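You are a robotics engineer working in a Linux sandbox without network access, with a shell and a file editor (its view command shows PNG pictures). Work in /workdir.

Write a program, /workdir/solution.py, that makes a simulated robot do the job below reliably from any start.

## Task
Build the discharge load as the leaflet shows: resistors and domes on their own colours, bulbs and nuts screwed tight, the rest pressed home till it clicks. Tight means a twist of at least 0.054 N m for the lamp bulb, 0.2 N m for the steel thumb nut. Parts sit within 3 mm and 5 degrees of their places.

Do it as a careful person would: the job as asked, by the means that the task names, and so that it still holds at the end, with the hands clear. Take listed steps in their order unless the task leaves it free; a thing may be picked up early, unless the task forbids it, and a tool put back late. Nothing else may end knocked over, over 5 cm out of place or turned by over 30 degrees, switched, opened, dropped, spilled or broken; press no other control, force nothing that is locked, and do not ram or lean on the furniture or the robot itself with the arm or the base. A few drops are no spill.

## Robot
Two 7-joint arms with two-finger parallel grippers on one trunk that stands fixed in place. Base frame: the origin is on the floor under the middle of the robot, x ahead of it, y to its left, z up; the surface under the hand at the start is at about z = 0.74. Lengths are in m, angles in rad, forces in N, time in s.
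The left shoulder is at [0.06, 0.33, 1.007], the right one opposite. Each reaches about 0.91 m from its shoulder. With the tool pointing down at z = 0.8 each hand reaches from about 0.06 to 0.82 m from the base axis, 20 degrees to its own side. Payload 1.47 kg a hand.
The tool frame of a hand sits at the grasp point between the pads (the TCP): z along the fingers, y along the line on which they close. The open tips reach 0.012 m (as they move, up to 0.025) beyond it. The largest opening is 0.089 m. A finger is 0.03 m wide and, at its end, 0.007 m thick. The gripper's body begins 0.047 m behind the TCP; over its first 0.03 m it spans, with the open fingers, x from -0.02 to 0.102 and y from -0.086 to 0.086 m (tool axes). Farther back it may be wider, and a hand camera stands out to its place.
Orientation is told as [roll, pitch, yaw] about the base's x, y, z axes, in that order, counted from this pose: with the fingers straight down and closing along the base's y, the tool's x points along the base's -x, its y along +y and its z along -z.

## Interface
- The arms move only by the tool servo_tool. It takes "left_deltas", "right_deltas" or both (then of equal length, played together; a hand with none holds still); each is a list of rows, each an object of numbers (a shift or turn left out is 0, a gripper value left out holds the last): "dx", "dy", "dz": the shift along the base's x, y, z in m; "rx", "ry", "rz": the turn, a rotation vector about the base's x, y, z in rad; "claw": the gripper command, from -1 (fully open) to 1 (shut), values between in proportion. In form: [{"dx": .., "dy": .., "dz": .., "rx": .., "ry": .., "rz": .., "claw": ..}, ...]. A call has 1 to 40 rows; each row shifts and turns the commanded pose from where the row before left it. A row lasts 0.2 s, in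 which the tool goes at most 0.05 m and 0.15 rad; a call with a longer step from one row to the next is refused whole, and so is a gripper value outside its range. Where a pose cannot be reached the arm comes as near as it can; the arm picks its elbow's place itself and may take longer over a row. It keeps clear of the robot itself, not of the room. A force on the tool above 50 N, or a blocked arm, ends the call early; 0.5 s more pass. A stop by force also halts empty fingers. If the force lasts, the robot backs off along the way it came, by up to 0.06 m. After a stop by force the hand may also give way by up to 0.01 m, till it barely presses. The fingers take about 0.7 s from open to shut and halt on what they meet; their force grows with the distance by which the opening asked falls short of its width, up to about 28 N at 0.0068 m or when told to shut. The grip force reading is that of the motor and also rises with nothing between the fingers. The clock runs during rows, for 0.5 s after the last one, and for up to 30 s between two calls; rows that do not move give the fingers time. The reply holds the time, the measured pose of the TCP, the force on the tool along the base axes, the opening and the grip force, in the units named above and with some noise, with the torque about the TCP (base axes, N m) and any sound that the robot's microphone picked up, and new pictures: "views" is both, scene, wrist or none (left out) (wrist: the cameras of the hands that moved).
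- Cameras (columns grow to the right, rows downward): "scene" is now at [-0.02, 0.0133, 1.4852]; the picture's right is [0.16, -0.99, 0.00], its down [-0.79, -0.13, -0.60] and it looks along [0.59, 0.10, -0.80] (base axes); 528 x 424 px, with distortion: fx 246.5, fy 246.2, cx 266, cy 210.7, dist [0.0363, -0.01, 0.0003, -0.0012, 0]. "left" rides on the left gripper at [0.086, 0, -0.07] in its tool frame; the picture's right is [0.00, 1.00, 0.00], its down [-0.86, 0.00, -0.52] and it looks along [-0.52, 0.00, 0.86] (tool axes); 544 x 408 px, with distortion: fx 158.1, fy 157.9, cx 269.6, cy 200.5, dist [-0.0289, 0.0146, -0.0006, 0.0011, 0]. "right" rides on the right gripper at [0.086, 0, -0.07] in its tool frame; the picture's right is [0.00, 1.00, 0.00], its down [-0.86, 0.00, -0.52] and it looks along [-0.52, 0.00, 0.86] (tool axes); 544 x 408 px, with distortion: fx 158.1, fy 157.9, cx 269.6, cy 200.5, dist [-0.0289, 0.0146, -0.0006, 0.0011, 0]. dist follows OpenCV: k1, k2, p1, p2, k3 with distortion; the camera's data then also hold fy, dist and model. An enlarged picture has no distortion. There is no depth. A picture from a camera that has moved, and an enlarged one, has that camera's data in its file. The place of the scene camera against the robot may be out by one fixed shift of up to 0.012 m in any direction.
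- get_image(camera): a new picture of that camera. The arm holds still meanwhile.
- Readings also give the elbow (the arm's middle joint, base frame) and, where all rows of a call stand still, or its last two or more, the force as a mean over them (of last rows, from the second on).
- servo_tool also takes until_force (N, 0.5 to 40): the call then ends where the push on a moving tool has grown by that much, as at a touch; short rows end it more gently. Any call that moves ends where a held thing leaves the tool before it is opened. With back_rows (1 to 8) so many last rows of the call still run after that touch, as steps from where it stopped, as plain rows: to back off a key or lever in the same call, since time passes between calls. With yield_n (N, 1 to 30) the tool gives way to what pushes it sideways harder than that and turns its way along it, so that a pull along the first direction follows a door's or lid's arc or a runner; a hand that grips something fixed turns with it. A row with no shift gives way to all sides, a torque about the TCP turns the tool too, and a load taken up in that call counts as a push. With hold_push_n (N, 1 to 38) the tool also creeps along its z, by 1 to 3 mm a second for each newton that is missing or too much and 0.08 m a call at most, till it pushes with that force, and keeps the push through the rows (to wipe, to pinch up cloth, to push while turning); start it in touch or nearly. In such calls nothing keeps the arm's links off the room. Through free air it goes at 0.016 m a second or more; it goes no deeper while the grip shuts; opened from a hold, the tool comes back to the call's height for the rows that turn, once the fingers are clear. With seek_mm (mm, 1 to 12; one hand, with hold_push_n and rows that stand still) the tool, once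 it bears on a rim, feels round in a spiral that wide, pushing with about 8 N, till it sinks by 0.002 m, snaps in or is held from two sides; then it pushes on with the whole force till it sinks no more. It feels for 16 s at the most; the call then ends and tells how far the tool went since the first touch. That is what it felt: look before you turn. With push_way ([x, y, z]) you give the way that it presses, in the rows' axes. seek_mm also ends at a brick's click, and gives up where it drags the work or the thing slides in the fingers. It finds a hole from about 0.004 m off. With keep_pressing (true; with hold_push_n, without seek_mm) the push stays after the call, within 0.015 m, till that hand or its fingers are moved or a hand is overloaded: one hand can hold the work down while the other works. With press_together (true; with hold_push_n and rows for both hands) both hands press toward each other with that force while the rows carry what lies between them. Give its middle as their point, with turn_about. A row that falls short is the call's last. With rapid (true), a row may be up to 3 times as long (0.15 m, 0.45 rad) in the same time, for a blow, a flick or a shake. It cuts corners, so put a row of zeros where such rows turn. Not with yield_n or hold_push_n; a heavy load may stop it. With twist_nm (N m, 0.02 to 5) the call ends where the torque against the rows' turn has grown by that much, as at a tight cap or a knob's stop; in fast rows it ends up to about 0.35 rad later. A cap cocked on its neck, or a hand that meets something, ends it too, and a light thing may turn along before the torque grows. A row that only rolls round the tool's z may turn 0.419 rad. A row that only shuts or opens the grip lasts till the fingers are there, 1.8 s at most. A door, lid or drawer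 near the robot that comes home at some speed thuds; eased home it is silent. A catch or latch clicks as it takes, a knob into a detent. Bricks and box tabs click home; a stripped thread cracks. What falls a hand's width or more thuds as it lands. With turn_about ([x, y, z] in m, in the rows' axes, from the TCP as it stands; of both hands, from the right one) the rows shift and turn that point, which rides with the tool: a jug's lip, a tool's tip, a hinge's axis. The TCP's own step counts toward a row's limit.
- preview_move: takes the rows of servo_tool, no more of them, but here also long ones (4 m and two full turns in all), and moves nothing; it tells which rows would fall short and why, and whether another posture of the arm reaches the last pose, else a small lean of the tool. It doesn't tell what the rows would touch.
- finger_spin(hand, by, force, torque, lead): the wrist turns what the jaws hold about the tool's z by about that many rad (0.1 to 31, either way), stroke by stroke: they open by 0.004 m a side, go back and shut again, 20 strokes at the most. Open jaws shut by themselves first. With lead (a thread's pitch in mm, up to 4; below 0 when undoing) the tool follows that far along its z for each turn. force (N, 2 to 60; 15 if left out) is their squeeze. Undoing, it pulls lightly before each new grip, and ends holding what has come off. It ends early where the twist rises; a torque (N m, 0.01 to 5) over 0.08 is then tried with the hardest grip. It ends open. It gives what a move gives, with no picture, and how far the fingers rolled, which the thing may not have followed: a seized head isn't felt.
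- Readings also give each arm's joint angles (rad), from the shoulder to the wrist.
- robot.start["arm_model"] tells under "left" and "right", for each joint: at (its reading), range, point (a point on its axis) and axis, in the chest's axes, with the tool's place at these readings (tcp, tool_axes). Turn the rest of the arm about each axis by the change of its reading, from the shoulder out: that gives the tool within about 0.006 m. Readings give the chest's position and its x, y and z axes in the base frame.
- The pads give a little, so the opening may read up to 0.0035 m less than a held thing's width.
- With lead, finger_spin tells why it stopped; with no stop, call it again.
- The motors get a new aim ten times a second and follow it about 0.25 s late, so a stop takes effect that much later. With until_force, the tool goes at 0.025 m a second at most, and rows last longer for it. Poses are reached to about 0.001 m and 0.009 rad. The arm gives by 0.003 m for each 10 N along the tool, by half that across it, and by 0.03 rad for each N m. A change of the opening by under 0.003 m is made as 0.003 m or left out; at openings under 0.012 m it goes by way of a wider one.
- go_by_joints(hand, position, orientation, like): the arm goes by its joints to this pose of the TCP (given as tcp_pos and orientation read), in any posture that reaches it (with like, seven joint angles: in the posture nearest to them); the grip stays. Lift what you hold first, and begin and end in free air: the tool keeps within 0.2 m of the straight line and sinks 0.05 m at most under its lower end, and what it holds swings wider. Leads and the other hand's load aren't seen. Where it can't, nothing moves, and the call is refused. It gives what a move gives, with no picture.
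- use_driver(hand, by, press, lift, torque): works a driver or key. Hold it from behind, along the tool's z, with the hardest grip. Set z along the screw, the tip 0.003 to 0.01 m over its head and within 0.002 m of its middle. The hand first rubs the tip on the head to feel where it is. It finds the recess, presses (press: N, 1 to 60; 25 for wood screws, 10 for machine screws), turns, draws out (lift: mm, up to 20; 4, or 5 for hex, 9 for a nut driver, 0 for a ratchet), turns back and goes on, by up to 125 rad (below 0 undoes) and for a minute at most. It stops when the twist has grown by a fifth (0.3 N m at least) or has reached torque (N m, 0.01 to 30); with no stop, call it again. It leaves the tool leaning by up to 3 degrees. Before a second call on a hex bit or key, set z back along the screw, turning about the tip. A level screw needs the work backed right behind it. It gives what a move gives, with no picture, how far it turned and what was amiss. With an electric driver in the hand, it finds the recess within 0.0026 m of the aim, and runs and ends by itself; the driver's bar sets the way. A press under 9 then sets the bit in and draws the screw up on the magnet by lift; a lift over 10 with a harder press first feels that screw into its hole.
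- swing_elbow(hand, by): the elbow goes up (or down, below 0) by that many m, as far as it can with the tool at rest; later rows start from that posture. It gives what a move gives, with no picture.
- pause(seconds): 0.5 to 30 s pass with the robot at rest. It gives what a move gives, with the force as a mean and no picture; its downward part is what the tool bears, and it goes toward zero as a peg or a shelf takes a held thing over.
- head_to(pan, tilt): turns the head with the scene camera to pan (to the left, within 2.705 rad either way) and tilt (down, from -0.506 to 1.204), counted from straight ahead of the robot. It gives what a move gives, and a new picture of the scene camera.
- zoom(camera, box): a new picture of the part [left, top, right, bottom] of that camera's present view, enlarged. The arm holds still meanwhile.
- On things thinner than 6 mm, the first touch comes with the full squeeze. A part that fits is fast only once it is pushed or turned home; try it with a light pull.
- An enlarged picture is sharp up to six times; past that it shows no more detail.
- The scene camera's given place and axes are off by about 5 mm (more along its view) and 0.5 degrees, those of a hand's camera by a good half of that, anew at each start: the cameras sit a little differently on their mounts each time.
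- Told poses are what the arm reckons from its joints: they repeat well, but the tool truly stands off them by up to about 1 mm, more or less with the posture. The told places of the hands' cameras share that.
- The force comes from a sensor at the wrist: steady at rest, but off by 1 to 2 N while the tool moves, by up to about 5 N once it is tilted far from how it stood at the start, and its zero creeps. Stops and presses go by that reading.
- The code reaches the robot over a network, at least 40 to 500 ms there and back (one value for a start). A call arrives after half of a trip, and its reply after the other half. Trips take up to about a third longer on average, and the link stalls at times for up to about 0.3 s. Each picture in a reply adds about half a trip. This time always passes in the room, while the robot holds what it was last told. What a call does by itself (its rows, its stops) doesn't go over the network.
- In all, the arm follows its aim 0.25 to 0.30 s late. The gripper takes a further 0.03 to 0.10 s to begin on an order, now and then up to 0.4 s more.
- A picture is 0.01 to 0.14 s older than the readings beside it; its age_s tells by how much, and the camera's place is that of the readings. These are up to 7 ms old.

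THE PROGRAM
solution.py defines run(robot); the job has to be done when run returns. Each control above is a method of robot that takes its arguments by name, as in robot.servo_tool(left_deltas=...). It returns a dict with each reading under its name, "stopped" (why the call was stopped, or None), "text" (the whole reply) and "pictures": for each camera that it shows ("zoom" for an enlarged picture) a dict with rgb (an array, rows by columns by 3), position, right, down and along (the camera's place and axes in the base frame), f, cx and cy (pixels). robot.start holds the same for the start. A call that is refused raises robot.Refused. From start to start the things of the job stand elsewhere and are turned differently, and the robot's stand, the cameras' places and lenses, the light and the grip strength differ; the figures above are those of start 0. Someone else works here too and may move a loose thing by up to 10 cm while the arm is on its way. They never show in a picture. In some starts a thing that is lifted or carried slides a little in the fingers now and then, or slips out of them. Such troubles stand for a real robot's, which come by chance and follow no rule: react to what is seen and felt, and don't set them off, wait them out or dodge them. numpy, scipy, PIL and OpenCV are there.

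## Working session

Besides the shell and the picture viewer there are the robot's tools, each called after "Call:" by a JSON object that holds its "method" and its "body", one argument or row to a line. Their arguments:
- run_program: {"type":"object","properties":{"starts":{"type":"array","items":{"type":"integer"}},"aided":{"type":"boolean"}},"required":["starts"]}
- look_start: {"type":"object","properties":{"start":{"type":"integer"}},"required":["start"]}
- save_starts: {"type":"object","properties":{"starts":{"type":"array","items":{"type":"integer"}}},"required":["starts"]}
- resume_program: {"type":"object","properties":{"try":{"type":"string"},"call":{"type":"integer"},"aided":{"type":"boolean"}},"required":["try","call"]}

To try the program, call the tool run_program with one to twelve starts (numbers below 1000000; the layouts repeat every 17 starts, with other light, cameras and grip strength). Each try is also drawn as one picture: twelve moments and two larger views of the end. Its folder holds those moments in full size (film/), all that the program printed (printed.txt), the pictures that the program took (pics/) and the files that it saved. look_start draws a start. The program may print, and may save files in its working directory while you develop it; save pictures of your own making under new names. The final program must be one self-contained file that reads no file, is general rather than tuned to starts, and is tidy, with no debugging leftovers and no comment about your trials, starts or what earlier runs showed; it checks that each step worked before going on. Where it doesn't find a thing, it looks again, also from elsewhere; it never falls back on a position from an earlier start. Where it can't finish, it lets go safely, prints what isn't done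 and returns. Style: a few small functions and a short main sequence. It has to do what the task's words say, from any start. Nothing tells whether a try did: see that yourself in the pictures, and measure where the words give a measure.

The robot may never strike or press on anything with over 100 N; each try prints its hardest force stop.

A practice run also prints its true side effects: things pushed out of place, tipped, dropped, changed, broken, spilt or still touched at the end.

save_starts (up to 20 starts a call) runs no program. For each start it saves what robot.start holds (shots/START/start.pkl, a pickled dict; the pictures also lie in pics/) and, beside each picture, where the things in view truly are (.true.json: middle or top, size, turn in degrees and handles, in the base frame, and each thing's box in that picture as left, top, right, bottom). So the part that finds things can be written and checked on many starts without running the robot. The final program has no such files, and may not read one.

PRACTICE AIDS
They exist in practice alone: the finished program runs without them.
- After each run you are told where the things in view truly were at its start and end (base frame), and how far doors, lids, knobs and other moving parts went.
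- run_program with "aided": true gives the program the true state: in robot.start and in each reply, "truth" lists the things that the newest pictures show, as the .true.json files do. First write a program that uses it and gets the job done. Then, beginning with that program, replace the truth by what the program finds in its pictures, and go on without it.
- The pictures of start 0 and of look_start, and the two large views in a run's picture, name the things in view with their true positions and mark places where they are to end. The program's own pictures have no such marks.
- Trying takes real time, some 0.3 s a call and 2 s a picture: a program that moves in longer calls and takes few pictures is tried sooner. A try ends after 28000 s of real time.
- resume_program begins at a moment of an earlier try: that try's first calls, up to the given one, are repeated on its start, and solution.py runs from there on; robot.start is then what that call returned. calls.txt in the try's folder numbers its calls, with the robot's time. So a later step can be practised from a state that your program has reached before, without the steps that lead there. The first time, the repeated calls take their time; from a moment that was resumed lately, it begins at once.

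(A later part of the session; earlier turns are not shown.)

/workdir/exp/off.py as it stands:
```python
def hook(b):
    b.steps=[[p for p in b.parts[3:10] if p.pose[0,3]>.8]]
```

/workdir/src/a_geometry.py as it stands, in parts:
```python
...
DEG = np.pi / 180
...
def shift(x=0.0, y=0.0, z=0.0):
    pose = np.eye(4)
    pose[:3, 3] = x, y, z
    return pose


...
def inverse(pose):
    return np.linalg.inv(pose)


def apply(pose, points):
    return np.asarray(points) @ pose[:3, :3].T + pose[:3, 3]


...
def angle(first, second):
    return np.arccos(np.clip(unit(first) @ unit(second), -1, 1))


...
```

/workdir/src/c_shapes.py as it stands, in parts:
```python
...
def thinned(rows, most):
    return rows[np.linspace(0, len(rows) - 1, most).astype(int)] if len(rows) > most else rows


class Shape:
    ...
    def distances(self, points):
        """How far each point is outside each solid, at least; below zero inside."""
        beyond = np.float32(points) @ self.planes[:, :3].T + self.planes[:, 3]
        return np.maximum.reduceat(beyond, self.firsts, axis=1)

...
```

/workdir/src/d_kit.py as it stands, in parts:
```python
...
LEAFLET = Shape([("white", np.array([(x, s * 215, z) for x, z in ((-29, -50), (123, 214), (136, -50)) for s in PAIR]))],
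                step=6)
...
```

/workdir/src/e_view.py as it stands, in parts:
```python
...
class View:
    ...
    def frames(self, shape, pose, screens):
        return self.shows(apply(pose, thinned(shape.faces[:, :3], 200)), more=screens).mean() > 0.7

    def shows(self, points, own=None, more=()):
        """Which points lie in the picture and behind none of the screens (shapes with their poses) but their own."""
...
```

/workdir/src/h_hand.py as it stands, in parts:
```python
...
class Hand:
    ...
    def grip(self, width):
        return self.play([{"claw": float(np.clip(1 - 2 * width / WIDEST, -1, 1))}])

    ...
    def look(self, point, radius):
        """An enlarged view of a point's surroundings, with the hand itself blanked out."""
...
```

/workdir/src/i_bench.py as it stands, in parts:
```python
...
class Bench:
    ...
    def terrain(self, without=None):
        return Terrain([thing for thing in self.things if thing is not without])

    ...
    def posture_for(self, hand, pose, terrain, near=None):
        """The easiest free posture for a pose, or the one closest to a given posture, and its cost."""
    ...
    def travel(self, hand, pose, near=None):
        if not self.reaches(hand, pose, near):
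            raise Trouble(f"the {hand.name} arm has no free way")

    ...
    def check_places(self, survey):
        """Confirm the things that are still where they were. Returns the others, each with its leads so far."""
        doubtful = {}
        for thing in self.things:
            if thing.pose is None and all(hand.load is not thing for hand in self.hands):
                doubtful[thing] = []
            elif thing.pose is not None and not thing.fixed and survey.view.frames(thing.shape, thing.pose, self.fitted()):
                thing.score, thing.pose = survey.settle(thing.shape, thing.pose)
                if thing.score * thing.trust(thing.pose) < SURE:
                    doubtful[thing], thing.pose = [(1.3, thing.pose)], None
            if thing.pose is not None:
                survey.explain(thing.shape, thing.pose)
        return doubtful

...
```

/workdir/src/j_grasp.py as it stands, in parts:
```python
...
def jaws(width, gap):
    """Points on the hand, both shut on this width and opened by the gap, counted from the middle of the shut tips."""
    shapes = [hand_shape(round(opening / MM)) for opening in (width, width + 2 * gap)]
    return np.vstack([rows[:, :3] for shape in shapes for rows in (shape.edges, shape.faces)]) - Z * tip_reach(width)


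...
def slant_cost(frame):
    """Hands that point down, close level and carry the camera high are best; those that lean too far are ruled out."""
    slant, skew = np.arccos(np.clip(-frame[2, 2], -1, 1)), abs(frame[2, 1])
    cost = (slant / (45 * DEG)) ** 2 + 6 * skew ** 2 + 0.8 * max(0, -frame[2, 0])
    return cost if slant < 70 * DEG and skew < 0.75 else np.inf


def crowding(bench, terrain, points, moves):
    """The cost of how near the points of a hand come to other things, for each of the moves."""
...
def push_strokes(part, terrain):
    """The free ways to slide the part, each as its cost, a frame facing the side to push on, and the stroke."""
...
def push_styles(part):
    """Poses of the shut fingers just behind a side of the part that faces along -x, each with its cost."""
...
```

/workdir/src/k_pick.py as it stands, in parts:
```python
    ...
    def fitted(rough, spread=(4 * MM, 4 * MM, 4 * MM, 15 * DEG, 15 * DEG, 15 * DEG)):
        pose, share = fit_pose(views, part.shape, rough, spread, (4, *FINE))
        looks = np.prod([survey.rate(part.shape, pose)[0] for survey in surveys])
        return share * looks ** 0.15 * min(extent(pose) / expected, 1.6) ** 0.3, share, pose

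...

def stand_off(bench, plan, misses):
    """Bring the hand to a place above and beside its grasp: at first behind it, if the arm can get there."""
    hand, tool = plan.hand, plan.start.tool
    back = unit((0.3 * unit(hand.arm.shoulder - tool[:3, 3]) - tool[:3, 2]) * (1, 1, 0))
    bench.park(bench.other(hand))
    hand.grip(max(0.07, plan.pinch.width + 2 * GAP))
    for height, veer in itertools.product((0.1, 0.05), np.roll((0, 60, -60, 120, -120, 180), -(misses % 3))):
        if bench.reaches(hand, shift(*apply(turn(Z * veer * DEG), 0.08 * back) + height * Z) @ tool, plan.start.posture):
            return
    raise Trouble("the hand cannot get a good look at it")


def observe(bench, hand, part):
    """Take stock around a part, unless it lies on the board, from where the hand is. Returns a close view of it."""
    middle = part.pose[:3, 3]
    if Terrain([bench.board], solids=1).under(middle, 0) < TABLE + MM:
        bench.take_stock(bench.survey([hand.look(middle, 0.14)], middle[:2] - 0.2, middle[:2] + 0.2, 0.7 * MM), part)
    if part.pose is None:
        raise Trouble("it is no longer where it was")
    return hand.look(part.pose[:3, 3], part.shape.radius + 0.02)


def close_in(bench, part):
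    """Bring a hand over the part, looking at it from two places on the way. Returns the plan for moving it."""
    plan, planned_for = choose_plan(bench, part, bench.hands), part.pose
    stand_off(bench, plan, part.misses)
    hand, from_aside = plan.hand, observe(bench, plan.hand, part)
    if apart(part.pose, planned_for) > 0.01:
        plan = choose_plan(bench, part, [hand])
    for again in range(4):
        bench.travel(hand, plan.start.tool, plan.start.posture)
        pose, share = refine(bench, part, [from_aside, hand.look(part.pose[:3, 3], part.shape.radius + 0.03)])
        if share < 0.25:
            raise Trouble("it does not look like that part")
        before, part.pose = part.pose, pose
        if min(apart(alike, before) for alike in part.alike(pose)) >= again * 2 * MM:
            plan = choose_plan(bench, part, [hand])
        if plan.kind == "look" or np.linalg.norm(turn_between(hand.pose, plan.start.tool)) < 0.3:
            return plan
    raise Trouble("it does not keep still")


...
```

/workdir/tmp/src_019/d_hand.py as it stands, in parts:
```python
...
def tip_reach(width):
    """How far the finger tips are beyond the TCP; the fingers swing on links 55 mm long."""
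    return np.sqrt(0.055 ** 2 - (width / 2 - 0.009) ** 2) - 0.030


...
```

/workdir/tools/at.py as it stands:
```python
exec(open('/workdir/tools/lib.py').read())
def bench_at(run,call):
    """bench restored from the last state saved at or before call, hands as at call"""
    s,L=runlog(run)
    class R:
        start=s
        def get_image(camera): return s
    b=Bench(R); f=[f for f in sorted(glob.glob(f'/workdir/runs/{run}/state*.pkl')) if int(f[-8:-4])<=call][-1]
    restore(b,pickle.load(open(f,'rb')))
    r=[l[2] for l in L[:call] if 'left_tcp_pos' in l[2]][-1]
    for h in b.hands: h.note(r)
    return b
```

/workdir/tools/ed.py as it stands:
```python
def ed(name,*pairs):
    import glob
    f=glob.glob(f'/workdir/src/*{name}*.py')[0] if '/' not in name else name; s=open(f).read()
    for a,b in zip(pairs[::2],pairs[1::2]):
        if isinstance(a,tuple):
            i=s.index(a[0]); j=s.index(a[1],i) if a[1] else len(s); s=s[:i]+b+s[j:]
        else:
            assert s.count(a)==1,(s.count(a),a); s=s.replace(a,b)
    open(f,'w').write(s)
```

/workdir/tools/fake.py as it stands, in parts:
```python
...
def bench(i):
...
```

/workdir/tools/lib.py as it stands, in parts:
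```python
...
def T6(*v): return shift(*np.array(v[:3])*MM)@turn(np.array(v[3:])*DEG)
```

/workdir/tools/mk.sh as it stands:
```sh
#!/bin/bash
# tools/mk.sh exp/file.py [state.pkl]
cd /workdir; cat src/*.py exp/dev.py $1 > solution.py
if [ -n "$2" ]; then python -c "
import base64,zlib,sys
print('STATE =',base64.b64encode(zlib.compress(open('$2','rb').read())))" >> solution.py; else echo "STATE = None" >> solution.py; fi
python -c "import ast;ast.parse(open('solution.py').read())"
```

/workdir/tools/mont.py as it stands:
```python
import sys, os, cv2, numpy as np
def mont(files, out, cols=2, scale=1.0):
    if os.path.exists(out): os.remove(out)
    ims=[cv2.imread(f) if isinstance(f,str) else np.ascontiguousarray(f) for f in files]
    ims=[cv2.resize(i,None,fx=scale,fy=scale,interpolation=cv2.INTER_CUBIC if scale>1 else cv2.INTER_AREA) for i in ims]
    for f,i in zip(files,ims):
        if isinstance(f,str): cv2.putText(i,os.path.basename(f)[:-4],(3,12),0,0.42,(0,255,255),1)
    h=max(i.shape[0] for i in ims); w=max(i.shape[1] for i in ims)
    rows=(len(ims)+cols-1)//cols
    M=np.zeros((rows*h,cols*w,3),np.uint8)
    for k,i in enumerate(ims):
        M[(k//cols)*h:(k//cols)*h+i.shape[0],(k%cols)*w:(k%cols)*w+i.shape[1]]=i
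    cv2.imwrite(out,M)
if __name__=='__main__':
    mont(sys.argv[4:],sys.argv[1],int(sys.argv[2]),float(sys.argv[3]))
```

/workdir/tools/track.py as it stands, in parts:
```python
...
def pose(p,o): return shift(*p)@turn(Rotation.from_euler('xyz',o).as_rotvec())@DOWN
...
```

Call:
{"method": "run_program", "body": {
  "starts": [82,74],
  "aided": true
}}

```text
start 82: the program ran to its end; ended at 1281 s after 666 calls; force stops 0; side effects: none; picture: runs/031_start82/film.png
truly, at the start (base frame, m): fan bridge middle [0.704, 0.304, 0.761], turned -99.0 degrees; green power resistor middle [0.439, 0.22, 0.749], turned -113.0 degrees; brown power resistor middle [0.582, 0.352, 0.749], turned -177.0 degrees; blue power resistor middle [0.471, 0.469, 0.749], turned 90.0 degrees; cooling fan middle [0.431, 0.367, 0.752], turned -2.0 degrees; fan guard middle [0.643, 0.479, 0.748], turned 72.0 degrees; cartridge fuse middle [0.445, 0.043, 0.747], turned 173.0 degrees; lamp bulb middle [0.596, -0.388, 0.759], turned -99.0 degrees; red lamp dome middle [0.677, -0.232, 0.758], turned 88.0 degrees; link plug middle [0.381, -0.191, 0.746], turned 133.0 degrees; steel thumb nut middle [0.744, -0.274, 0.746], turned -149.0 degrees; cartridge fuse middle [0.894, -0.231, 0.747], turned -33.0 degrees; lamp bulb middle [0.897, -0.276, 0.751], turned -120.0 degrees; green lamp dome middle [0.67, -0.562, 0.758], turned 169.0 degrees; link plug middle [0.745, -0.432, 0.746], turned 109.0 degrees; steel thumb nut middle [0.713, -0.361, 0.746], turned -154.0 degrees
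truly, at the end (base frame, m): fan bridge middle [0.704, 0.304, 0.761], turned -99.0 degrees; green power resistor middle [0.439, 0.22, 0.749], turned -113.0 degrees; brown power resistor middle [0.582, 0.352, 0.749], turned -177.0 degrees; blue power resistor middle [0.471, 0.469, 0.749], turned 90.0 degrees; cooling fan middle [0.431, 0.367, 0.752], turned -2.0 degrees; fan guard middle [0.643, 0.479, 0.748], turned 72.0 degrees; cartridge fuse middle [0.445, 0.043, 0.747], turned 173.0 degrees; lamp bulb middle [0.596, -0.388, 0.759], turned -99.0 degrees; red lamp dome middle [0.677, -0.232, 0.758], turned 88.0 degrees; link plug middle [0.381, -0.191, 0.746], turned 133.0 degrees; steel thumb nut middle [0.744, -0.274, 0.746], turned -149.0 degrees; cartridge fuse middle [0.894, -0.231, 0.747], turned -33.0 degrees; lamp bulb middle [0.647, -0.055, 0.794], turned -99.0 degrees; green lamp dome middle [0.67, -0.562, 0.758], turned 169.0 degrees; link plug middle [0.745, -0.432, 0.746], turned 109.0 degrees; steel thumb nut middle [0.713, -0.361, 0.746], turned -154.0 degrees
Stopped (fuse: it is out of reach). Not fitted: green resistor, brown resistor, blue resistor, bulb, fuse, fuse, relay, link plug, link plug, red dome, green dome, fuse cover, fan bridge, thumb nut, thumb nut, fan, fan guard

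start 74: the program ran to its end; ended at 202 s after 132 calls; force stops 0; side effects: none; picture: runs/031_start74/film.png
truly, at the start (base frame, m): fan bridge middle [0.78, 0.227, 0.761], turned -79.0 degrees; green power resistor middle [0.468, 0.139, 0.749], turned 58.0 degrees; brown power resistor middle [0.426, 0.371, 0.749], turned 130.0 degrees; blue power resistor middle [0.446, 0.293, 0.749], turned 180.0 degrees; cooling fan middle [0.478, 0.508, 0.752], turned -56.0 degrees; fan guard middle [0.556, 0.388, 0.748], turned 7.0 degrees; cartridge fuse middle [0.488, -0.42, 0.747], turned 119.0 degrees; lamp bulb middle [0.518, -0.499, 0.751], turned -15.0 degrees; red lamp dome middle [0.771, -0.443, 0.758], turned 0.0 degrees; link plug middle [0.659, -0.54, 0.746], turned 80.0 degrees; steel thumb nut middle [0.708, -0.051, 0.746], turned 171.0 degrees; cartridge fuse middle [0.698, -0.307, 0.747], turned 107.0 degrees; lamp bulb middle [0.526, -0.336, 0.759], turned -4.0 degrees; green lamp dome middle [0.688, -0.444, 0.758], turned -90.0 degrees; link plug middle [0.881, -0.4, 0.746], turned -22.0 degrees; steel thumb nut middle [0.742, -0.375, 0.746], turned -9.0 degrees
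truly, at the end (base frame, m): fan bridge middle [0.78, 0.227, 0.761], turned -79.0 degrees; green power resistor middle [0.468, 0.139, 0.749], turned 58.0 degrees; brown power resistor middle [0.426, 0.371, 0.749], turned 130.0 degrees; blue power resistor middle [0.446, 0.293, 0.749], turned 180.0 degrees; cooling fan middle [0.478, 0.508, 0.752], turned -56.0 degrees; fan guard middle [0.556, 0.388, 0.748], turned 7.0 degrees; cartridge fuse middle [0.488, -0.42, 0.747], turned 119.0 degrees; lamp bulb middle [0.518, -0.499, 0.751], turned -15.0 degrees; red lamp dome middle [0.771, -0.443, 0.758], turned 0.0 degrees; link plug middle [0.659, -0.54, 0.746], turned 80.0 degrees; steel thumb nut middle [0.708, -0.051, 0.746], turned 171.0 degrees; cartridge fuse middle [0.698, -0.307, 0.747], turned 107.0 degrees; lamp bulb middle [0.526, -0.336, 0.759], turned -4.0 degrees; green lamp dome middle [0.688, -0.444, 0.758], turned -90.0 degrees; link plug middle [0.591, -0.163, 0.783], turned 90.0 degrees; steel thumb nut middle [0.742, -0.375, 0.746], turned -9.0 degrees
```

```bash
cd /workdir && for r in 031_start82 031_start74; do python tools/b.py $r | cut -c1-200 | head -7; done; awk -F'[][]' '$2>=130 && $2<=190' runs/031_start82/notes.txt | grep -v REFUSED | cut -c1-190 | head -24
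```

```text
62 bulb 3: aside9.0r R0.65/d1 aside6.9r R0.71/d1
87 bulb 3: seat4.7r nw R0.67/d1 seat4.6r t9.7 I7.2/0.78 sp sp sp I-0.9/0.87
133 fuse 6: push6.6r R0.10/d25 !it does not look like that part
146 fuse 6: push6.0r R0.11/d17 !it does not look like that part
155 fuse 6: S0.22 S0.00 S0.00 S0.00 S0.19 S0.00 S0.10 S0.00 S0.00 S0.00 S0.00 S0.00 S0.00 seat11.6r R0.60/d1 push6.8r R0.07/d39 !it does not look like that part
229 fuse 6: S0.13 S0.00 S0.00 S0.00 S0.12 S0.00 S0.06 S0.00 S0.00 S0.00 S0.00 S0.00 S0.00 seat12.2r R0.64/d1 push6.7r R0.14/d42 !it does not look like that part

62 link plug 8: aside5.2r R0.62/d1 aside3.7r
86 link plug 8: seat4.9l R0.81/d2 seat5.0l t9.6 I4.1/0.92 *snap TP I-0.1/0.93
real time 184.2909 in calls 147.3701
[133] board [-0.4  0.2  0.7  0.  -0.1  0. ] 0.6183
[133] inspect [-0.  -0.1 -0.9  0.2  0.1  0. ] 0.8658 TRUE p bulb d=[-0.1 -0.4  0.1] tilt 0 yaw -99.0 own 0
[133] ===== fuse 6
[133] plan fuse push 6.6 r w0+0.0 tilt 55/55 skew 0.00 hold [-22. -12.   7.] stroke [-39.9   2.3   0. ]
[146] refined fuse [ 910.3 -214.5  738.   117.9  -16.6  119.4] [0.   0.   0.1  0.24 0.55 0.1 ] TRUE e fuse d=[-16.3 -16.5   9. ] tilt 0 yaw -33.0 own 89
[146] TROUBLE it does not look like that part
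[146] ===== fuse 6
[146] plan fuse push 6.0 r w0+0.0 tilt 55/55 skew 0.00 hold [-22. -12.   7.] stroke [-40.    0.9   0. ]
[155] refined fuse [ 882.9 -225.7  759.3   20.6  -90.4  -25.4] [0.   0.   0.11 0.32 0.55 0.01] TRUE e fuse d=[ 11.1  -5.3 -12.3] tilt 0 yaw -33.0 own 92
[155] TROUBLE it does not look like that part
[155] ===== fuse 6
[166] search [ 891.7 -230.8  750.   -36.9   90.6   68.8] 0.2156
[170] search False 0.0
[173] search False 0.0
[177] search False 0.0
[181] search [ 895.3 -230.3  747.     0.     0.    56. ] 0.1878
[184] search False 0.0
[187] search [ 893.9 -230.1  747.     0.7    0.4   58.6] 0.1023
```

```bash
cd /workdir && python tools/mont.py tmp/a.png 1 0.9 runs/031_start82/v0146.jpg runs/031_start82/v0155.jpg
```

```text
(no output)
```

View /workdir/tmp/a.png

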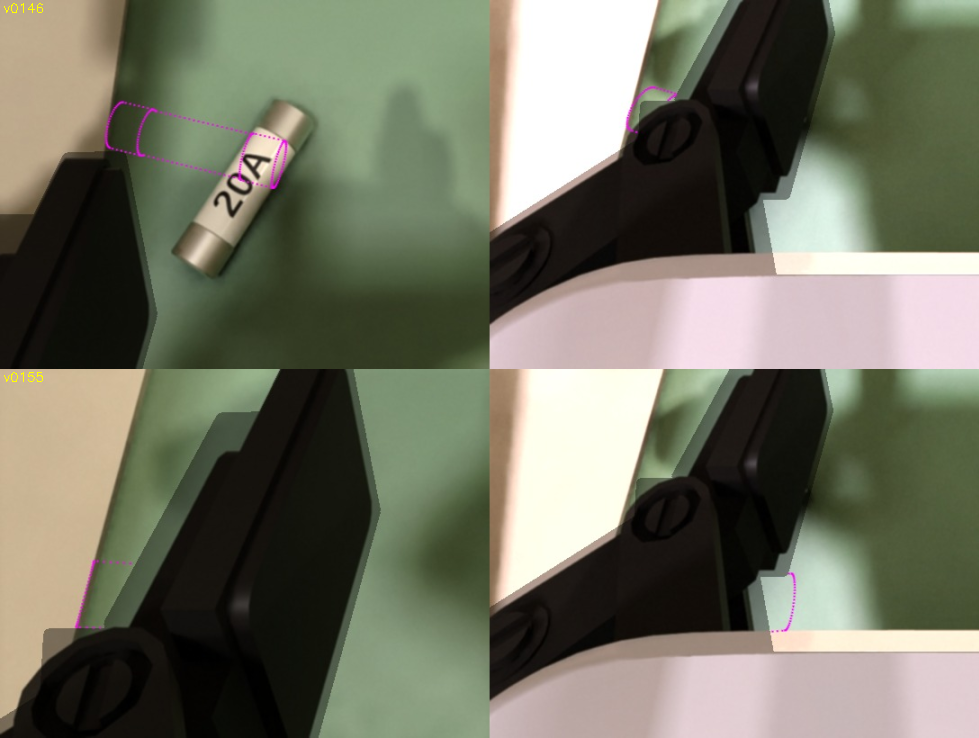

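```bash
cd /workdir && cat > tmp/e1.py <<'E'
exec(open('/workdir/tools/ed.py').read())
ed('k_pick',
'''def stand_off(bench, plan, misses):''','''def viewpoint(plan):
    """The hand's pose at the start of a plan; for a push, shifted so that the part shows between the fingers."""
    part, tool, _ = plan.start
    return shift(*(part - tool @ shift(z=0.03))[:2, 3]) @ tool if plan.kind == "push" else tool


def stand_off(bench, plan, misses):''',
'''    hand, tool = plan.hand, plan.start.tool
    back =''','''    hand, tool = plan.hand, viewpoint(plan)
    back =''',
"        bench.travel(hand, plan.start.tool, plan.start.posture)","        bench.travel(hand, viewpoint(plan), plan.start.posture)")
E
python tmp/e1.py; tools/mk.sh exp/off.py
```

```text
(no output)
```

Call:
{"method": "run_program", "body": {
  "starts": [82,65],
  "aided": true
}}

```text
start 82: the program ran to its end; ended at 1353 s after 648 calls; force stops 0; side effects: none; picture: runs/032_start82/film.png
truly, at the start (base frame, m): fan bridge middle [0.704, 0.304, 0.761], turned -99.0 degrees; green power resistor middle [0.439, 0.22, 0.749], turned -113.0 degrees; brown power resistor middle [0.582, 0.352, 0.749], turned -177.0 degrees; blue power resistor middle [0.471, 0.469, 0.749], turned 90.0 degrees; cooling fan middle [0.431, 0.367, 0.752], turned -2.0 degrees; fan guard middle [0.643, 0.479, 0.748], turned 72.0 degrees; cartridge fuse middle [0.445, 0.043, 0.747], turned 173.0 degrees; lamp bulb middle [0.596, -0.388, 0.759], turned -99.0 degrees; red lamp dome middle [0.677, -0.232, 0.758], turned 88.0 degrees; link plug middle [0.381, -0.191, 0.746], turned 133.0 degrees; steel thumb nut middle [0.744, -0.274, 0.746], turned -149.0 degrees; cartridge fuse middle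 [0.894, -0.231, 0.747], turned -33.0 degrees; lamp bulb middle [0.897, -0.276, 0.751], turned -120.0 degrees; green lamp dome middle [0.67, -0.562, 0.758], turned 169.0 degrees; link plug middle [0.745, -0.432, 0.746], turned 109.0 degrees; steel thumb nut middle [0.713, -0.361, 0.746], turned -154.0 degrees
truly, at the end (base frame, m): fan bridge middle [0.704, 0.304, 0.761], turned -99.0 degrees; green power resistor middle [0.439, 0.22, 0.749], turned -113.0 degrees; brown power resistor middle [0.582, 0.352, 0.749], turned -177.0 degrees; blue power resistor middle [0.471, 0.469, 0.749], turned 90.0 degrees; cooling fan middle [0.431, 0.367, 0.752], turned -2.0 degrees; fan guard middle [0.643, 0.479, 0.748], turned 72.0 degrees; cartridge fuse middle [0.445, 0.043, 0.747], turned 173.0 degrees; lamp bulb middle [0.596, -0.388, 0.759], turned -99.0 degrees; red lamp dome middle [0.677, -0.232, 0.758], turned 88.0 degrees; link plug middle [0.381, -0.191, 0.746], turned 133.0 degrees; steel thumb nut middle [0.744, -0.274, 0.746], turned -149.0 degrees; cartridge fuse middle [0.88, -0.222, 0.747], turned -37.0 degrees; lamp bulb middle [0.647, -0.055, 0.794], turned -99.0 degrees; green lamp dome middle [0.67, -0.562, 0.758], turned 169.0 degrees; link plug middle [0.745, -0.432, 0.746], turned 109.0 degrees; steel thumb nut middle [0.713, -0.361, 0.746], turned -154.0 degrees
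Stopped (fuse: it is no longer where it was). Not fitted: green resistor, brown resistor, blue resistor, bulb, fuse, fuse, relay, link plug, link plug, red dome, green dome, fuse cover, fan bridge, thumb nut, thumb nut, fan, fan guard

start 65: the program ran to its end; ended at 1554 s after 823 calls; force stops 0; side effects: none; picture: runs/032_start65/film.png
truly, at the start (base frame, m): fan bridge middle [0.704, 0.304, 0.761], turned -99.0 degrees; green power resistor middle [0.439, 0.22, 0.749], turned -113.0 degrees; brown power resistor middle [0.582, 0.352, 0.749], turned -177.0 degrees; blue power resistor middle [0.471, 0.469, 0.749], turned 90.0 degrees; cooling fan middle [0.431, 0.367, 0.752], turned -2.0 degrees; fan guard middle [0.643, 0.479, 0.748], turned 72.0 degrees; cartridge fuse middle [0.445, 0.043, 0.747], turned 173.0 degrees; lamp bulb middle [0.596, -0.388, 0.759], turned -99.0 degrees; red lamp dome middle [0.677, -0.232, 0.758], turned 88.0 degrees; link plug middle [0.381, -0.191, 0.746], turned 133.0 degrees; steel thumb nut middle [0.744, -0.274, 0.746], turned -149.0 degrees; cartridge fuse middle [0.894, -0.231, 0.747], turned -33.0 degrees; lamp bulb middle [0.897, -0.276, 0.751], turned -120.0 degrees; green lamp dome middle [0.67, -0.562, 0.758], turned 169.0 degrees; link plug middle [0.745, -0.432, 0.746], turned 109.0 degrees; steel thumb nut middle [0.713, -0.361, 0.746], turned -154.0 degrees
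truly, at the end (base frame, m): fan bridge middle [0.704, 0.304, 0.761], turned -99.0 degrees; green power resistor middle [0.439, 0.22, 0.749], turned -113.0 degrees; brown power resistor middle [0.582, 0.352, 0.749], turned -177.0 degrees; blue power resistor middle [0.471, 0.469, 0.749], turned 90.0 degrees; cooling fan middle [0.431, 0.367, 0.752], turned -2.0 degrees; fan guard middle [0.643, 0.479, 0.748], turned 72.0 degrees; cartridge fuse middle [0.445, 0.043, 0.747], turned 173.0 degrees; lamp bulb middle [0.596, -0.388, 0.759], turned -99.0 degrees; red lamp dome middle [0.677, -0.232, 0.758], turned 88.0 degrees; link plug middle [0.381, -0.191, 0.746], turned 133.0 degrees; steel thumb nut middle [0.744, -0.274, 0.746], turned -149.0 degrees; cartridge fuse middle [0.894, -0.231, 0.747], turned -33.0 degrees; lamp bulb middle [0.647, -0.055, 0.794], turned -120.0 degrees; green lamp dome middle [0.67, -0.562, 0.758], turned 169.0 degrees; link plug middle [0.745, -0.432, 0.746], turned 109.0 degrees; steel thumb nut middle [0.713, -0.361, 0.746], turned -154.0 degrees
Stopped (fuse: it is no longer where it was). Not fitted: green resistor, brown resistor, blue resistor, bulb, fuse, fuse, relay, link plug, link plug, red dome, green dome, fuse cover, fan bridge, thumb nut, thumb nut, fan, fan guard
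```

```bash
cd /workdir && for r in 032_start82 032_start65; do python tools/b.py $r | sed 's/ S0.00//g' | cut -c1-200 | head -8;  awk -F'[][]' '$2>=130 && $2<=190' runs/$r/notes.txt | grep -v "REFUSED\|search" | cut -c1-170 | sed -n 3,14p; done; ls runs/032_start82/v01[3-9]* runs/032_start65/v01[3-9]*
```

```text
62 bulb 3: aside9.0r R0.65/d1 aside7.1r R0.70/d1
87 bulb 3: seat4.8r nw R0.75/d1 seat4.7r t7.4 I7.3/0.78 sp sp sp I-1.1/0.89
131 fuse 6: push6.7r R0.12/d66 !it does not look like that part
144 fuse 6: push6.7r R0.18/d22 !it does not look like that part
154 fuse 6: S0.21 S0.19 S0.11 seat11.8r R0.59/d1 push6.7r R0.12/d66 !it does not look like that part
229 fuse 6: S0.13 S0.11 S0.08 seat11.1r R0.65/d1 push6.7r R0.11/d33 !it does not look like that part
304 fuse 6: S0.08 S0.07 S0.04 seat11.0r NONE !it is out of reach
[131] ===== fuse 6
[131] plan fuse push 6.7 r w0+0.0 tilt 55/55 skew 0.00 hold [-22. -12.   7.] stroke [-39.9   3.    0. ]
[144] refined fuse [ 876.3 -235.7  809.9   98.9    3.4  -50.5] [0.   0.   0.12 0.24 0.58 0.05] TRUE e fuse d=[ 17.7   4.7 -62.9] tilt 0 yaw -33.0 own 94
[144] TROUBLE it does not look like that part
[144] ===== fuse 6
[144] plan fuse push 6.7 r w0+0.0 tilt 55/55 skew 0.00 hold [-22. -12.   7.] stroke [-39.9   3.    0. ]
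[154] refined fuse [ 913.9 -223.4  751.8   26.1   84.6   21.1] [0.   0.   0.18 0.35 0.58 0.06] TRUE e fuse d=[-19.9  -7.6  -4.8] tilt 0 yaw -33.0 own 88
[154] TROUBLE it does not look like that part
[154] ===== fuse 6

62 bulb 3: aside9.4r R0.64/d2 aside7.1r R0.52/d1
87 bulb 3: seat4.8r R0.70/d1 seat4.7r t8.5 I7.2/0.78 sp sp sp I-0.9/0.87
130 fuse 6: push6.1r R0.34/d10 aside23.6r R0.62/d1 push6.2r R0.29/d6 aside15.2r R0.55/d1 push6.1r !it does not keep still
154 fuse 6: push6.1r R0.12/d27 !it does not look like that part
164 fuse 6: S0.21 S0.19 S0.23 S0.20 push6.7r R0.16/d76 !it does not look like that part
236 fuse 6: S0.12 S0.12 S0.13 push6.7r R0.10/d36 !it does not look like that part
308 fuse 6: S0.08 S0.07 S0.08 push6.7r R0.18/d20 !it does not look like that part
[130] ===== fuse 6
[130] plan fuse push 6.1 r w0+0.0 tilt 55/55 skew 0.00 hold [-22. -12.   7.] stroke [-40.    2.4   0. ]
[144] refined fuse [ 898.  -231.4  737.8   61.6  -62.2   33.9] [0.   0.57 0.34 0.6  0.61 0.  ] TRUE e fuse d=[-4.   0.4  9.2] tilt 0 yaw -33.0 own 86
[144] plan fuse aside 23.6 r w14+1.5 tilt 32/32 skew -0.46 hold [ 4.  0. 43.]
[148] refined fuse [ 893.1 -230.6  746.5   42.9  -77.7   46.1] [0.62 0.72 0.62 0.72 0.61 0.62] TRUE e fuse d=[ 0.9 -0.4  0.5] tilt 0 yaw -33.0 own 86
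[148] plan fuse push 6.2 r w0+0.0 tilt 55/55 skew 0.00 hold [-22. -12.   7.] stroke [-39.9   2.5   0. ]
[151] refined fuse [ 897.1 -232.3  742.6  -32.    87.8   65.8] [0.   0.6  0.29 0.61 0.61 0.  ] TRUE e fuse d=[-3.1  1.3  4.4] tilt 0 yaw -33.0 own 87
[151] plan fuse aside 15.2 r w14+3.0 tilt 34/34 skew -0.46 hold [ 0.  0. 38.]
[154] refined fuse [ 893.2 -230.3  746.8  -43.3   78.6   46.3] [0.55 0.63 0.55 0.65 0.61 0.54] TRUE e fuse d=[ 0.8 -0.7  0.2] tilt 0 yaw -33.0 own 87
[154] plan fuse push 6.1 r w0+0.0 tilt 55/55 skew 0.00 hold [-22. -12.   7.] stroke [-40.    2.3   0. ]
[154] TROUBLE it does not keep still
[154] ===== fuse 6
runs/032_start65/v0130.jpg
runs/032_start65/v0144.jpg
runs/032_start65/v0148.jpg
runs/032_start65/v0151.jpg
runs/032_start65/v0154.jpg
runs/032_start65/v0164.jpg
runs/032_start82/v0131.jpg
runs/032_start82/v0144.jpg
runs/032_start82/v0154.jpg
```

```bash
cd /workdir && python tools/mont.py tmp/a.png 1 0.8 runs/032_start82/v0144.jpg runs/032_start65/v0144.jpg; cat src/e_view.py | sed -n 1,170p | grep -n "def \|return" | head -50
```

```text
8:def is_mat(rgb):
10:    return (green > 1.06 * red) & (green < 1.4 * red) & (green > 1.05 * blue) & (green > 40)
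16:    def __init__(self, rgb, pose, focal, centre):
26:    def eye(self):
27:        return self.pose[:3, 3]
29:    def project(self, points):
31:        return self.centre + self.focal * local[..., :2] / np.maximum(local[..., 2:], 1e-3)
33:    def on_level(self, pixels, height):
36:        return self.eye + rays * (height - self.eye[2]) / np.minimum(rays[..., 2:], -1e-3)
38:    def covered(self, corners, border):
42:        return cv2.polylines(inside, [polygon], True, 1, border).view(bool)
44:    def blank(self, corners, border):
47:    def holds(self, points):
52:        return inside
54:    def frames(self, shape, pose, screens):
55:        return self.shows(apply(pose, thinned(shape.faces[:, :3], 200)), more=screens).mean() > 0.7
57:    def shows(self, points, own=None, more=()):
64:        return shown
66:    def outline(self, shape, pose, most=3000):
71:        return edges[:, :3], unit(way)[:, ::-1] * (1, -1)
73:    def find_edges(self, pixels, normals, reach):
87:        return steps[2:-2][best[1]] + np.clip(between, -0.5, 0.5), clear[best]
90:def camera_pose(picture):
93:    return pose
96:def view_of(picture, pose, gain=1.0):
97:    return View(picture["rgb"] * gain, pose, picture["f"], (picture["cx"], picture["cy"]))
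100:def lens_of(picture):
105:    return view.focal, view.centre, view.size, np.median(mat, axis=(0, 1)) / MAT
108:def enlarged(robot, camera, lens, aim, correction):
120:    return view_of(picture, camera_pose(picture) @ correction, 1 / cast)
123:def sample(image, pixels):
125:    return cv2.remap(image, pixels[..., 0], pixels[..., 1], cv2.INTER_LINEAR, borderMode=cv2.BORDER_REPLICATE)
128:def nudge(values):
130:    return shift(*values[:3]) @ turn(values[3:6])
133:def fit_edges(sightings, spread, reaches=(4, 3, 2, 1.2, 0.8, 0.6)):
164:    return values * spread, np.array(shares)
167:def fit_pose(views, shape, pose, spread, reaches):
170:    return nudged(pose, values), shares.prod() ** (1 / len(views))
```

View /workdir/tmp/a.png

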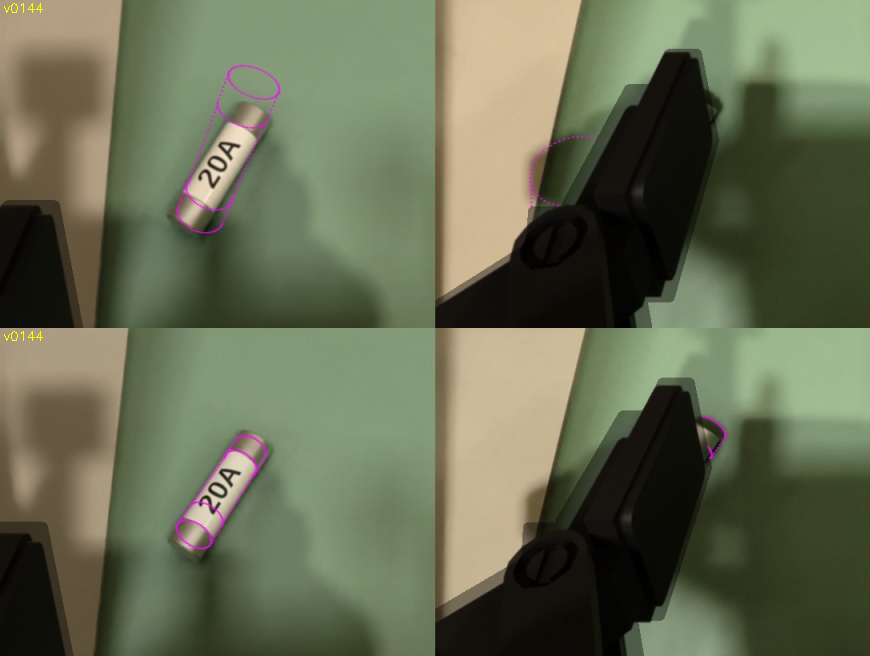

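```bash
cd /workdir && grep -n "\.frames(" src/*.py | grep -v "arm\.\|self.frames(" | cut -c1-150; cat > tmp/e1.py <<'E'
exec(open('/workdir/tools/ed.py').read())
ed('e_view','''    def frames(self, shape, pose, screens):
        return self.shows(apply(pose, thinned(shape.faces[:, :3], 200)), more=screens).mean() > 0.7
''','''    def share_shown(self, thing, screens=()):
        return self.shows(apply(thing.pose, thinned(thing.shape.faces[:, :3], 200)), more=screens).mean()
''')
ed('i_bench',"survey.view.frames(thing.shape, thing.pose, self.fitted()):","survey.view.share_shown(thing, self.fitted()) > 0.7:")
ed('k_pick',
'''def observe(bench, hand, part):''','''def close_view(hand, part, border):
    """An enlarged view of the part, taken with the jaws shut if an open finger hides it."""
    opening, views = hand.width, [hand.look(part.pose[:3, 3], part.shape.radius + border)]
    if views[0].share_shown(part) < 0.5:
        hand.grip(0)
        views.append(hand.look(part.pose[:3, 3], part.shape.radius + border))
        hand.grip(opening)
    return max(views, key=lambda view: view.share_shown(part))


def observe(bench, hand, part):''',
"    return hand.look(part.pose[:3, 3], part.shape.radius + 0.02)","    return close_view(hand, part, 0.02)",
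"[from_aside, hand.look(part.pose[:3, 3], part.shape.radius + 0.03)]","[from_aside, close_view(hand, part, 0.03)]")
E
python tmp/e1.py; tools/mk.sh exp/off.py
```

```text
src/i_bench.py:161:            elif thing.pose is not None and not thing.fixed and survey.view.frames(thing.shape, thing.pose, self.fitted()):
```

Call:
{"method": "run_program", "body": {
  "starts": [82,65],
  "aided": true
}}

```text
start 82: the program ran to its end; ended at 850 s after 312 calls; force stops 0; side effects: none; picture: runs/033_start82/film.png
truly, at the start (base frame, m): fan bridge middle [0.704, 0.304, 0.761], turned -99.0 degrees; green power resistor middle [0.439, 0.22, 0.749], turned -113.0 degrees; brown power resistor middle [0.582, 0.352, 0.749], turned -177.0 degrees; blue power resistor middle [0.471, 0.469, 0.749], turned 90.0 degrees; cooling fan middle [0.431, 0.367, 0.752], turned -2.0 degrees; fan guard middle [0.643, 0.479, 0.748], turned 72.0 degrees; cartridge fuse middle [0.445, 0.043, 0.747], turned 173.0 degrees; lamp bulb middle [0.596, -0.388, 0.759], turned -99.0 degrees; red lamp dome middle [0.677, -0.232, 0.758], turned 88.0 degrees; link plug middle [0.381, -0.191, 0.746], turned 133.0 degrees; steel thumb nut middle [0.744, -0.274, 0.746], turned -149.0 degrees; cartridge fuse middle [0.894, -0.231, 0.747], turned -33.0 degrees; lamp bulb middle [0.897, -0.276, 0.751], turned -120.0 degrees; green lamp dome middle [0.67, -0.562, 0.758], turned 169.0 degrees; link plug middle [0.745, -0.432, 0.746], turned 109.0 degrees; steel thumb nut middle [0.713, -0.361, 0.746], turned -154.0 degrees
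truly, at the end (base frame, m): fan bridge middle [0.704, 0.304, 0.761], turned -99.0 degrees; green power resistor middle [0.439, 0.22, 0.749], turned -113.0 degrees; brown power resistor middle [0.582, 0.352, 0.749], turned -177.0 degrees; blue power resistor middle [0.471, 0.469, 0.749], turned 90.0 degrees; cooling fan middle [0.431, 0.367, 0.752], turned -2.0 degrees; fan guard middle [0.643, 0.479, 0.748], turned 72.0 degrees; cartridge fuse middle [0.445, 0.043, 0.747], turned 173.0 degrees; lamp bulb middle [0.596, -0.388, 0.759], turned -99.0 degrees; red lamp dome middle [0.677, -0.232, 0.758], turned 88.0 degrees; link plug middle [0.381, -0.191, 0.746], turned 133.0 degrees; steel thumb nut middle [0.744, -0.274, 0.746], turned -149.0 degrees; cartridge fuse middle [0.872, -0.211, 0.747], turned -38.0 degrees; lamp bulb middle [0.647, -0.055, 0.794], turned -99.0 degrees; green lamp dome middle [0.67, -0.562, 0.758], turned 169.0 degrees; link plug middle [0.745, -0.432, 0.746], turned 109.0 degrees; steel thumb nut middle [0.713, -0.361, 0.746], turned -154.0 degrees
Stopped (fuse: the fingers cannot get at it). Not fitted: green resistor, brown resistor, blue resistor, bulb, fuse, fuse, relay, link plug, link plug, red dome, green dome, fuse cover, fan bridge, thumb nut, thumb nut, fan, fan guard

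start 65: the program ran to its end; ended at 875 s after 310 calls; force stops 0; side effects: none; picture: runs/033_start65/film.png
truly, at the start (base frame, m): fan bridge middle [0.704, 0.304, 0.761], turned -99.0 degrees; green power resistor middle [0.439, 0.22, 0.749], turned -113.0 degrees; brown power resistor middle [0.582, 0.352, 0.749], turned -177.0 degrees; blue power resistor middle [0.471, 0.469, 0.749], turned 90.0 degrees; cooling fan middle [0.431, 0.367, 0.752], turned -2.0 degrees; fan guard middle [0.643, 0.479, 0.748], turned 72.0 degrees; cartridge fuse middle [0.445, 0.043, 0.747], turned 173.0 degrees; lamp bulb middle [0.596, -0.388, 0.759], turned -99.0 degrees; red lamp dome middle [0.677, -0.232, 0.758], turned 88.0 degrees; link plug middle [0.381, -0.191, 0.746], turned 133.0 degrees; steel thumb nut middle [0.744, -0.274, 0.746], turned -149.0 degrees; cartridge fuse middle [0.894, -0.231, 0.747], turned -33.0 degrees; lamp bulb middle [0.897, -0.276, 0.751], turned -120.0 degrees; green lamp dome middle [0.67, -0.562, 0.758], turned 169.0 degrees; link plug middle [0.745, -0.432, 0.746], turned 109.0 degrees; steel thumb nut middle [0.713, -0.361, 0.746], turned -154.0 degrees
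truly, at the end (base frame, m): fan bridge middle [0.704, 0.304, 0.761], turned -99.0 degrees; green power resistor middle [0.439, 0.22, 0.749], turned -113.0 degrees; brown power resistor middle [0.582, 0.352, 0.749], turned -177.0 degrees; blue power resistor middle [0.471, 0.469, 0.749], turned 90.0 degrees; cooling fan middle [0.431, 0.367, 0.752], turned -2.0 degrees; fan guard middle [0.643, 0.479, 0.748], turned 72.0 degrees; cartridge fuse middle [0.445, 0.043, 0.747], turned 173.0 degrees; lamp bulb middle [0.596, -0.388, 0.759], turned -99.0 degrees; red lamp dome middle [0.677, -0.232, 0.758], turned 88.0 degrees; link plug middle [0.381, -0.191, 0.746], turned 133.0 degrees; steel thumb nut middle [0.744, -0.274, 0.746], turned -149.0 degrees; cartridge fuse middle [0.901, -0.216, 0.747], turned -31.0 degrees; lamp bulb middle [0.647, -0.055, 0.794], turned -121.0 degrees; green lamp dome middle [0.67, -0.562, 0.758], turned 169.0 degrees; link plug middle [0.745, -0.432, 0.746], turned 109.0 degrees; steel thumb nut middle [0.713, -0.361, 0.746], turned -154.0 degrees
Stopped (fuse: the fingers cannot get at it). Not fitted: green resistor, brown resistor, blue resistor, bulb, fuse, fuse, relay, link plug, link plug, red dome, green dome, fuse cover, fan bridge, thumb nut, thumb nut, fan, fan guard
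```

```bash
cd /workdir && for r in 033_start82 033_start65; do python tools/b.py $r | sed 's/ S0.00//g' | cut -c1-200 | sed -n 4,8p;  awk -F'[][]' '$2>=128 && $2<=200' runs/$r/notes.txt | grep -v "REFUSED\|search\|at grasp\|=====" | cut -c1-170 | sed -n 3,13p; done
```

```text
133 fuse 6: push6.0r R0.63/d1 push6.7r
154 fuse 6: seat6.3r push8.3r R0.55/d4 look8.9r !the fingers cannot get at it
165 fuse 6: look9.4r R0.59/d2 push8.7r R0.57/d2
192 fuse 6: seat7.7r look3.9r R0.59/d1 look3.5r !the fingers cannot get at it
206 fuse 6: look4.4r nw R0.57/d1 look4.3r !the fingers cannot get at it
[129] stopped: finger_spin the twist at the wrist rose to the torque asked for
[129] spin [ 0.6473 -0.0553  0.8182] 0.017 2
[133] board [ 0.   0.   0.8 -0.  -0.   0. ] 0.6183
[133] inspect [-0.  -0.  -1.1  0.1 -0.  -0. ] 0.8798 TRUE p bulb d=[-0.6 -0.2  0.3] tilt 0 yaw -99.0 own 0
[133] plan fuse push 6.0 r w0+0.0 tilt 55/55 skew 0.00 hold [-22. -12.   7.] stroke [-40.    0.9   0. ]
[150] refined fuse [ 894.7 -229.9  746.4   86.3 -157.7   -0.3] [0.62 0.72 0.63 0.72 0.6  0.63] TRUE e fuse d=[-0.7 -1.1  0.6] tilt 0 yaw -33.0 own 180
[150] plan fuse push 6.7 r w0+0.0 tilt 55/55 skew 0.00 hold [-22. -12.   7.] stroke [-39.9   2.8   0. ]
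[154] plan fuse seat 6.3 r w51+3.0 tilt 45/0 skew -0.01 hold [-8.  0. 22.]
[162] plan fuse push 8.3 r w0+0.0 tilt 55/55 skew 0.00 hold [-20. -16.  10.] stroke [-39.9   3.7   0. ]
[165] refined fuse [ 887.7 -223.7  743.9  -85.3  157.1    0.6] [0.51 0.61 0.55 0.66 0.56 0.55] TRUE e fuse d=[-1.7 -1.3  3.1] tilt 11 yaw -33.0 own 179
[165] plan fuse look 8.9 r w14+3.0 tilt 60/60 skew -0.00 hold [-16.   0.  18.]
132 fuse 6: push6.1r R0.62/d1 push6.3r
154 fuse 6: seat6.0r push16.5r R0.56/d0 push16.9r
169 fuse 6: look9.7r look6.6r R0.46/d1 look5.6r !the fingers cannot get at it
183 fuse 6: look5.9r R0.50/d1 look7.1r !the fingers cannot get at it
200 fuse 6: look7.3r R0.54/d2 look7.5r !the fingers cannot get at it
[132] board [-0.3 -0.3  0.6 -0.  -0.   0. ] 0.6351
[132] inspect [-0.  -0.  -0.9 -0.   0.   0. ] 0.8689 TRUE p bulb d=[ 0.9 -0.1  0.3] tilt 0 yaw -121.0 own 0
[132] plan fuse push 6.1 r w0+0.0 tilt 55/55 skew 0.00 hold [-22. -12.   7.] stroke [-39.9   2.3   0. ]
[150] refined fuse [ 893.5 -230.7  745.8    0.     0.1   57.7] [0.62 0.72 0.62 0.72 0.6  0.63] TRUE e fuse d=[ 0.5 -0.3  1.2] tilt 0 yaw -33.0 own 0
[150] plan fuse push 6.3 r w0+0.0 tilt 55/55 skew 0.00 hold [-22. -12.   7.] stroke [-39.9   2.6   0. ]
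[154] plan fuse seat 6.0 r w51+3.0 tilt 45/15 skew -0.00 hold [-12.  -0.  22.]
[162] plan fuse push 16.5 r w0+0.0 tilt 40/40 skew 0.00 hold [ 0. -7. 32.] stroke [10.8  5.2  0. ]
[165] refined fuse [ 896.6 -219.   746.9   87.  -157.4   -0.3] [0.55 0.64 0.56 0.64 0.54 0.55] TRUE e fuse d=[ 0.4 -0.   0.1] tilt 78 yaw -33.0 own 180
[165] plan fuse push 16.9 r w0+0.0 tilt 40/40 skew 0.00 hold [ 0. -7. 32.] stroke [13.9  7.8  0. ]
[169] plan fuse look 9.7 r w14+7.4 tilt 45/45 skew -0.00 hold [-12.  -0.  20.]
[178] plan fuse look 6.6 r w14+3.0 tilt 60/60 skew -0.00 hold [-12.   0.  20.]
```

```bash
cd /workdir && cat > tmp/g6.py <<'E'
exec(open('/workdir/tools/at.py').read())
b=bench_at('033_start82',140); part=b.parts[6]; part.pose=T6(894,-231,747,0,0,57); T=b.terrain(without=part); h=b.hands[1]
styles_=list(push_styles(part))
for least,face,stroke in sorted(push_strokes(part,T),key=first):
    if abs(np.arctan2(face[1,0],face[0,0])/DEG+123)>5: continue
    out=[]
    for more,grasp in styles_[::2]:
        f=face@grasp; tool=f@shift(z=-tip_reach(0)); P=apply(f,jaws(0.,0.))
        gap=LEAFLET.distances(apply(inverse(b.leaflet.pose),P)).min()
        c=b.posture_for(h,tool,T)[0]
        if c<np.inf: out.append((round(gap*1000),round(c+slant_cost(f)+more,1),round(np.arctan2(f[1,2],f[0,2])/DEG),round(angle(f[:3,2],-Z)/DEG),round(float(crowding(b,T,P,np.zeros((1,3)))[0]),1)))
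    print(round(least,1),(stroke*1000).round(),[tuple(map(float,o)) for o in sorted(out)[-4:]])
E
python tmp/g6.py
```

```text
1.1 [-22. -34.   0.] [(-32.0, 2.4, -3.0, 55.0, inf), (-32.0, 2.7, -3.0, 40.0, inf), (-15.0, 2.7, 27.0, 40.0, inf), (-9.0, 2.4, 27.0, 55.0, inf)]
1.5 [ -3. -40.   0.] [(-33.0, 2.3, -3.0, 40.0, inf), (-33.0, 2.3, -3.0, 55.0, inf), (-17.0, 2.2, 27.0, 40.0, inf), (-11.0, 2.3, 27.0, 55.0, inf)]
1.8 [-35. -19.   0.] [(-31.0, 3.7, -3.0, 40.0, inf), (-30.0, 2.5, -3.0, 55.0, inf), (-13.0, 3.8, 27.0, 40.0, inf), (-7.0, 2.5, 27.0, 55.0, inf)]
2.5 [-22. -34.   0.] [(-34.0, 2.1, -3.0, 40.0, inf), (-34.0, 2.3, -3.0, 55.0, inf), (-19.0, 2.0, 27.0, 40.0, inf), (-12.0, 2.3, 27.0, 55.0, inf)]
2.5 [-22. -34.   0.] [(-29.0, 2.5, -3.0, 55.0, inf), (-5.0, 2.5, 27.0, 55.0, inf)]
2.9 [ -3. -40.   0.] [(-36.0, 1.9, -3.0, 40.0, inf), (-35.0, 2.3, -3.0, 55.0, inf), (-21.0, 1.9, 27.0, 40.0, inf), (-14.0, 2.3, 27.0, 55.0, inf)]
2.9 [ -3. -40.   0.] [(-31.0, 2.4, -3.0, 55.0, inf), (-31.0, 3.3, -3.0, 40.0, inf), (-14.0, 3.3, 27.0, 40.0, inf), (-7.0, 2.5, 27.0, 55.0, inf)]
3.2 [-35. -19.   0.] [(-33.0, 2.3, -3.0, 55.0, inf), (-33.0, 2.4, -3.0, 40.0, inf), (-17.0, 2.3, 27.0, 40.0, inf), (-10.0, 2.4, 27.0, 55.0, inf)]
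3.2 [-35. -19.   0.] [(-28.0, 2.6, -3.0, 55.0, inf), (-3.0, 2.7, 27.0, 55.0, inf)]
```

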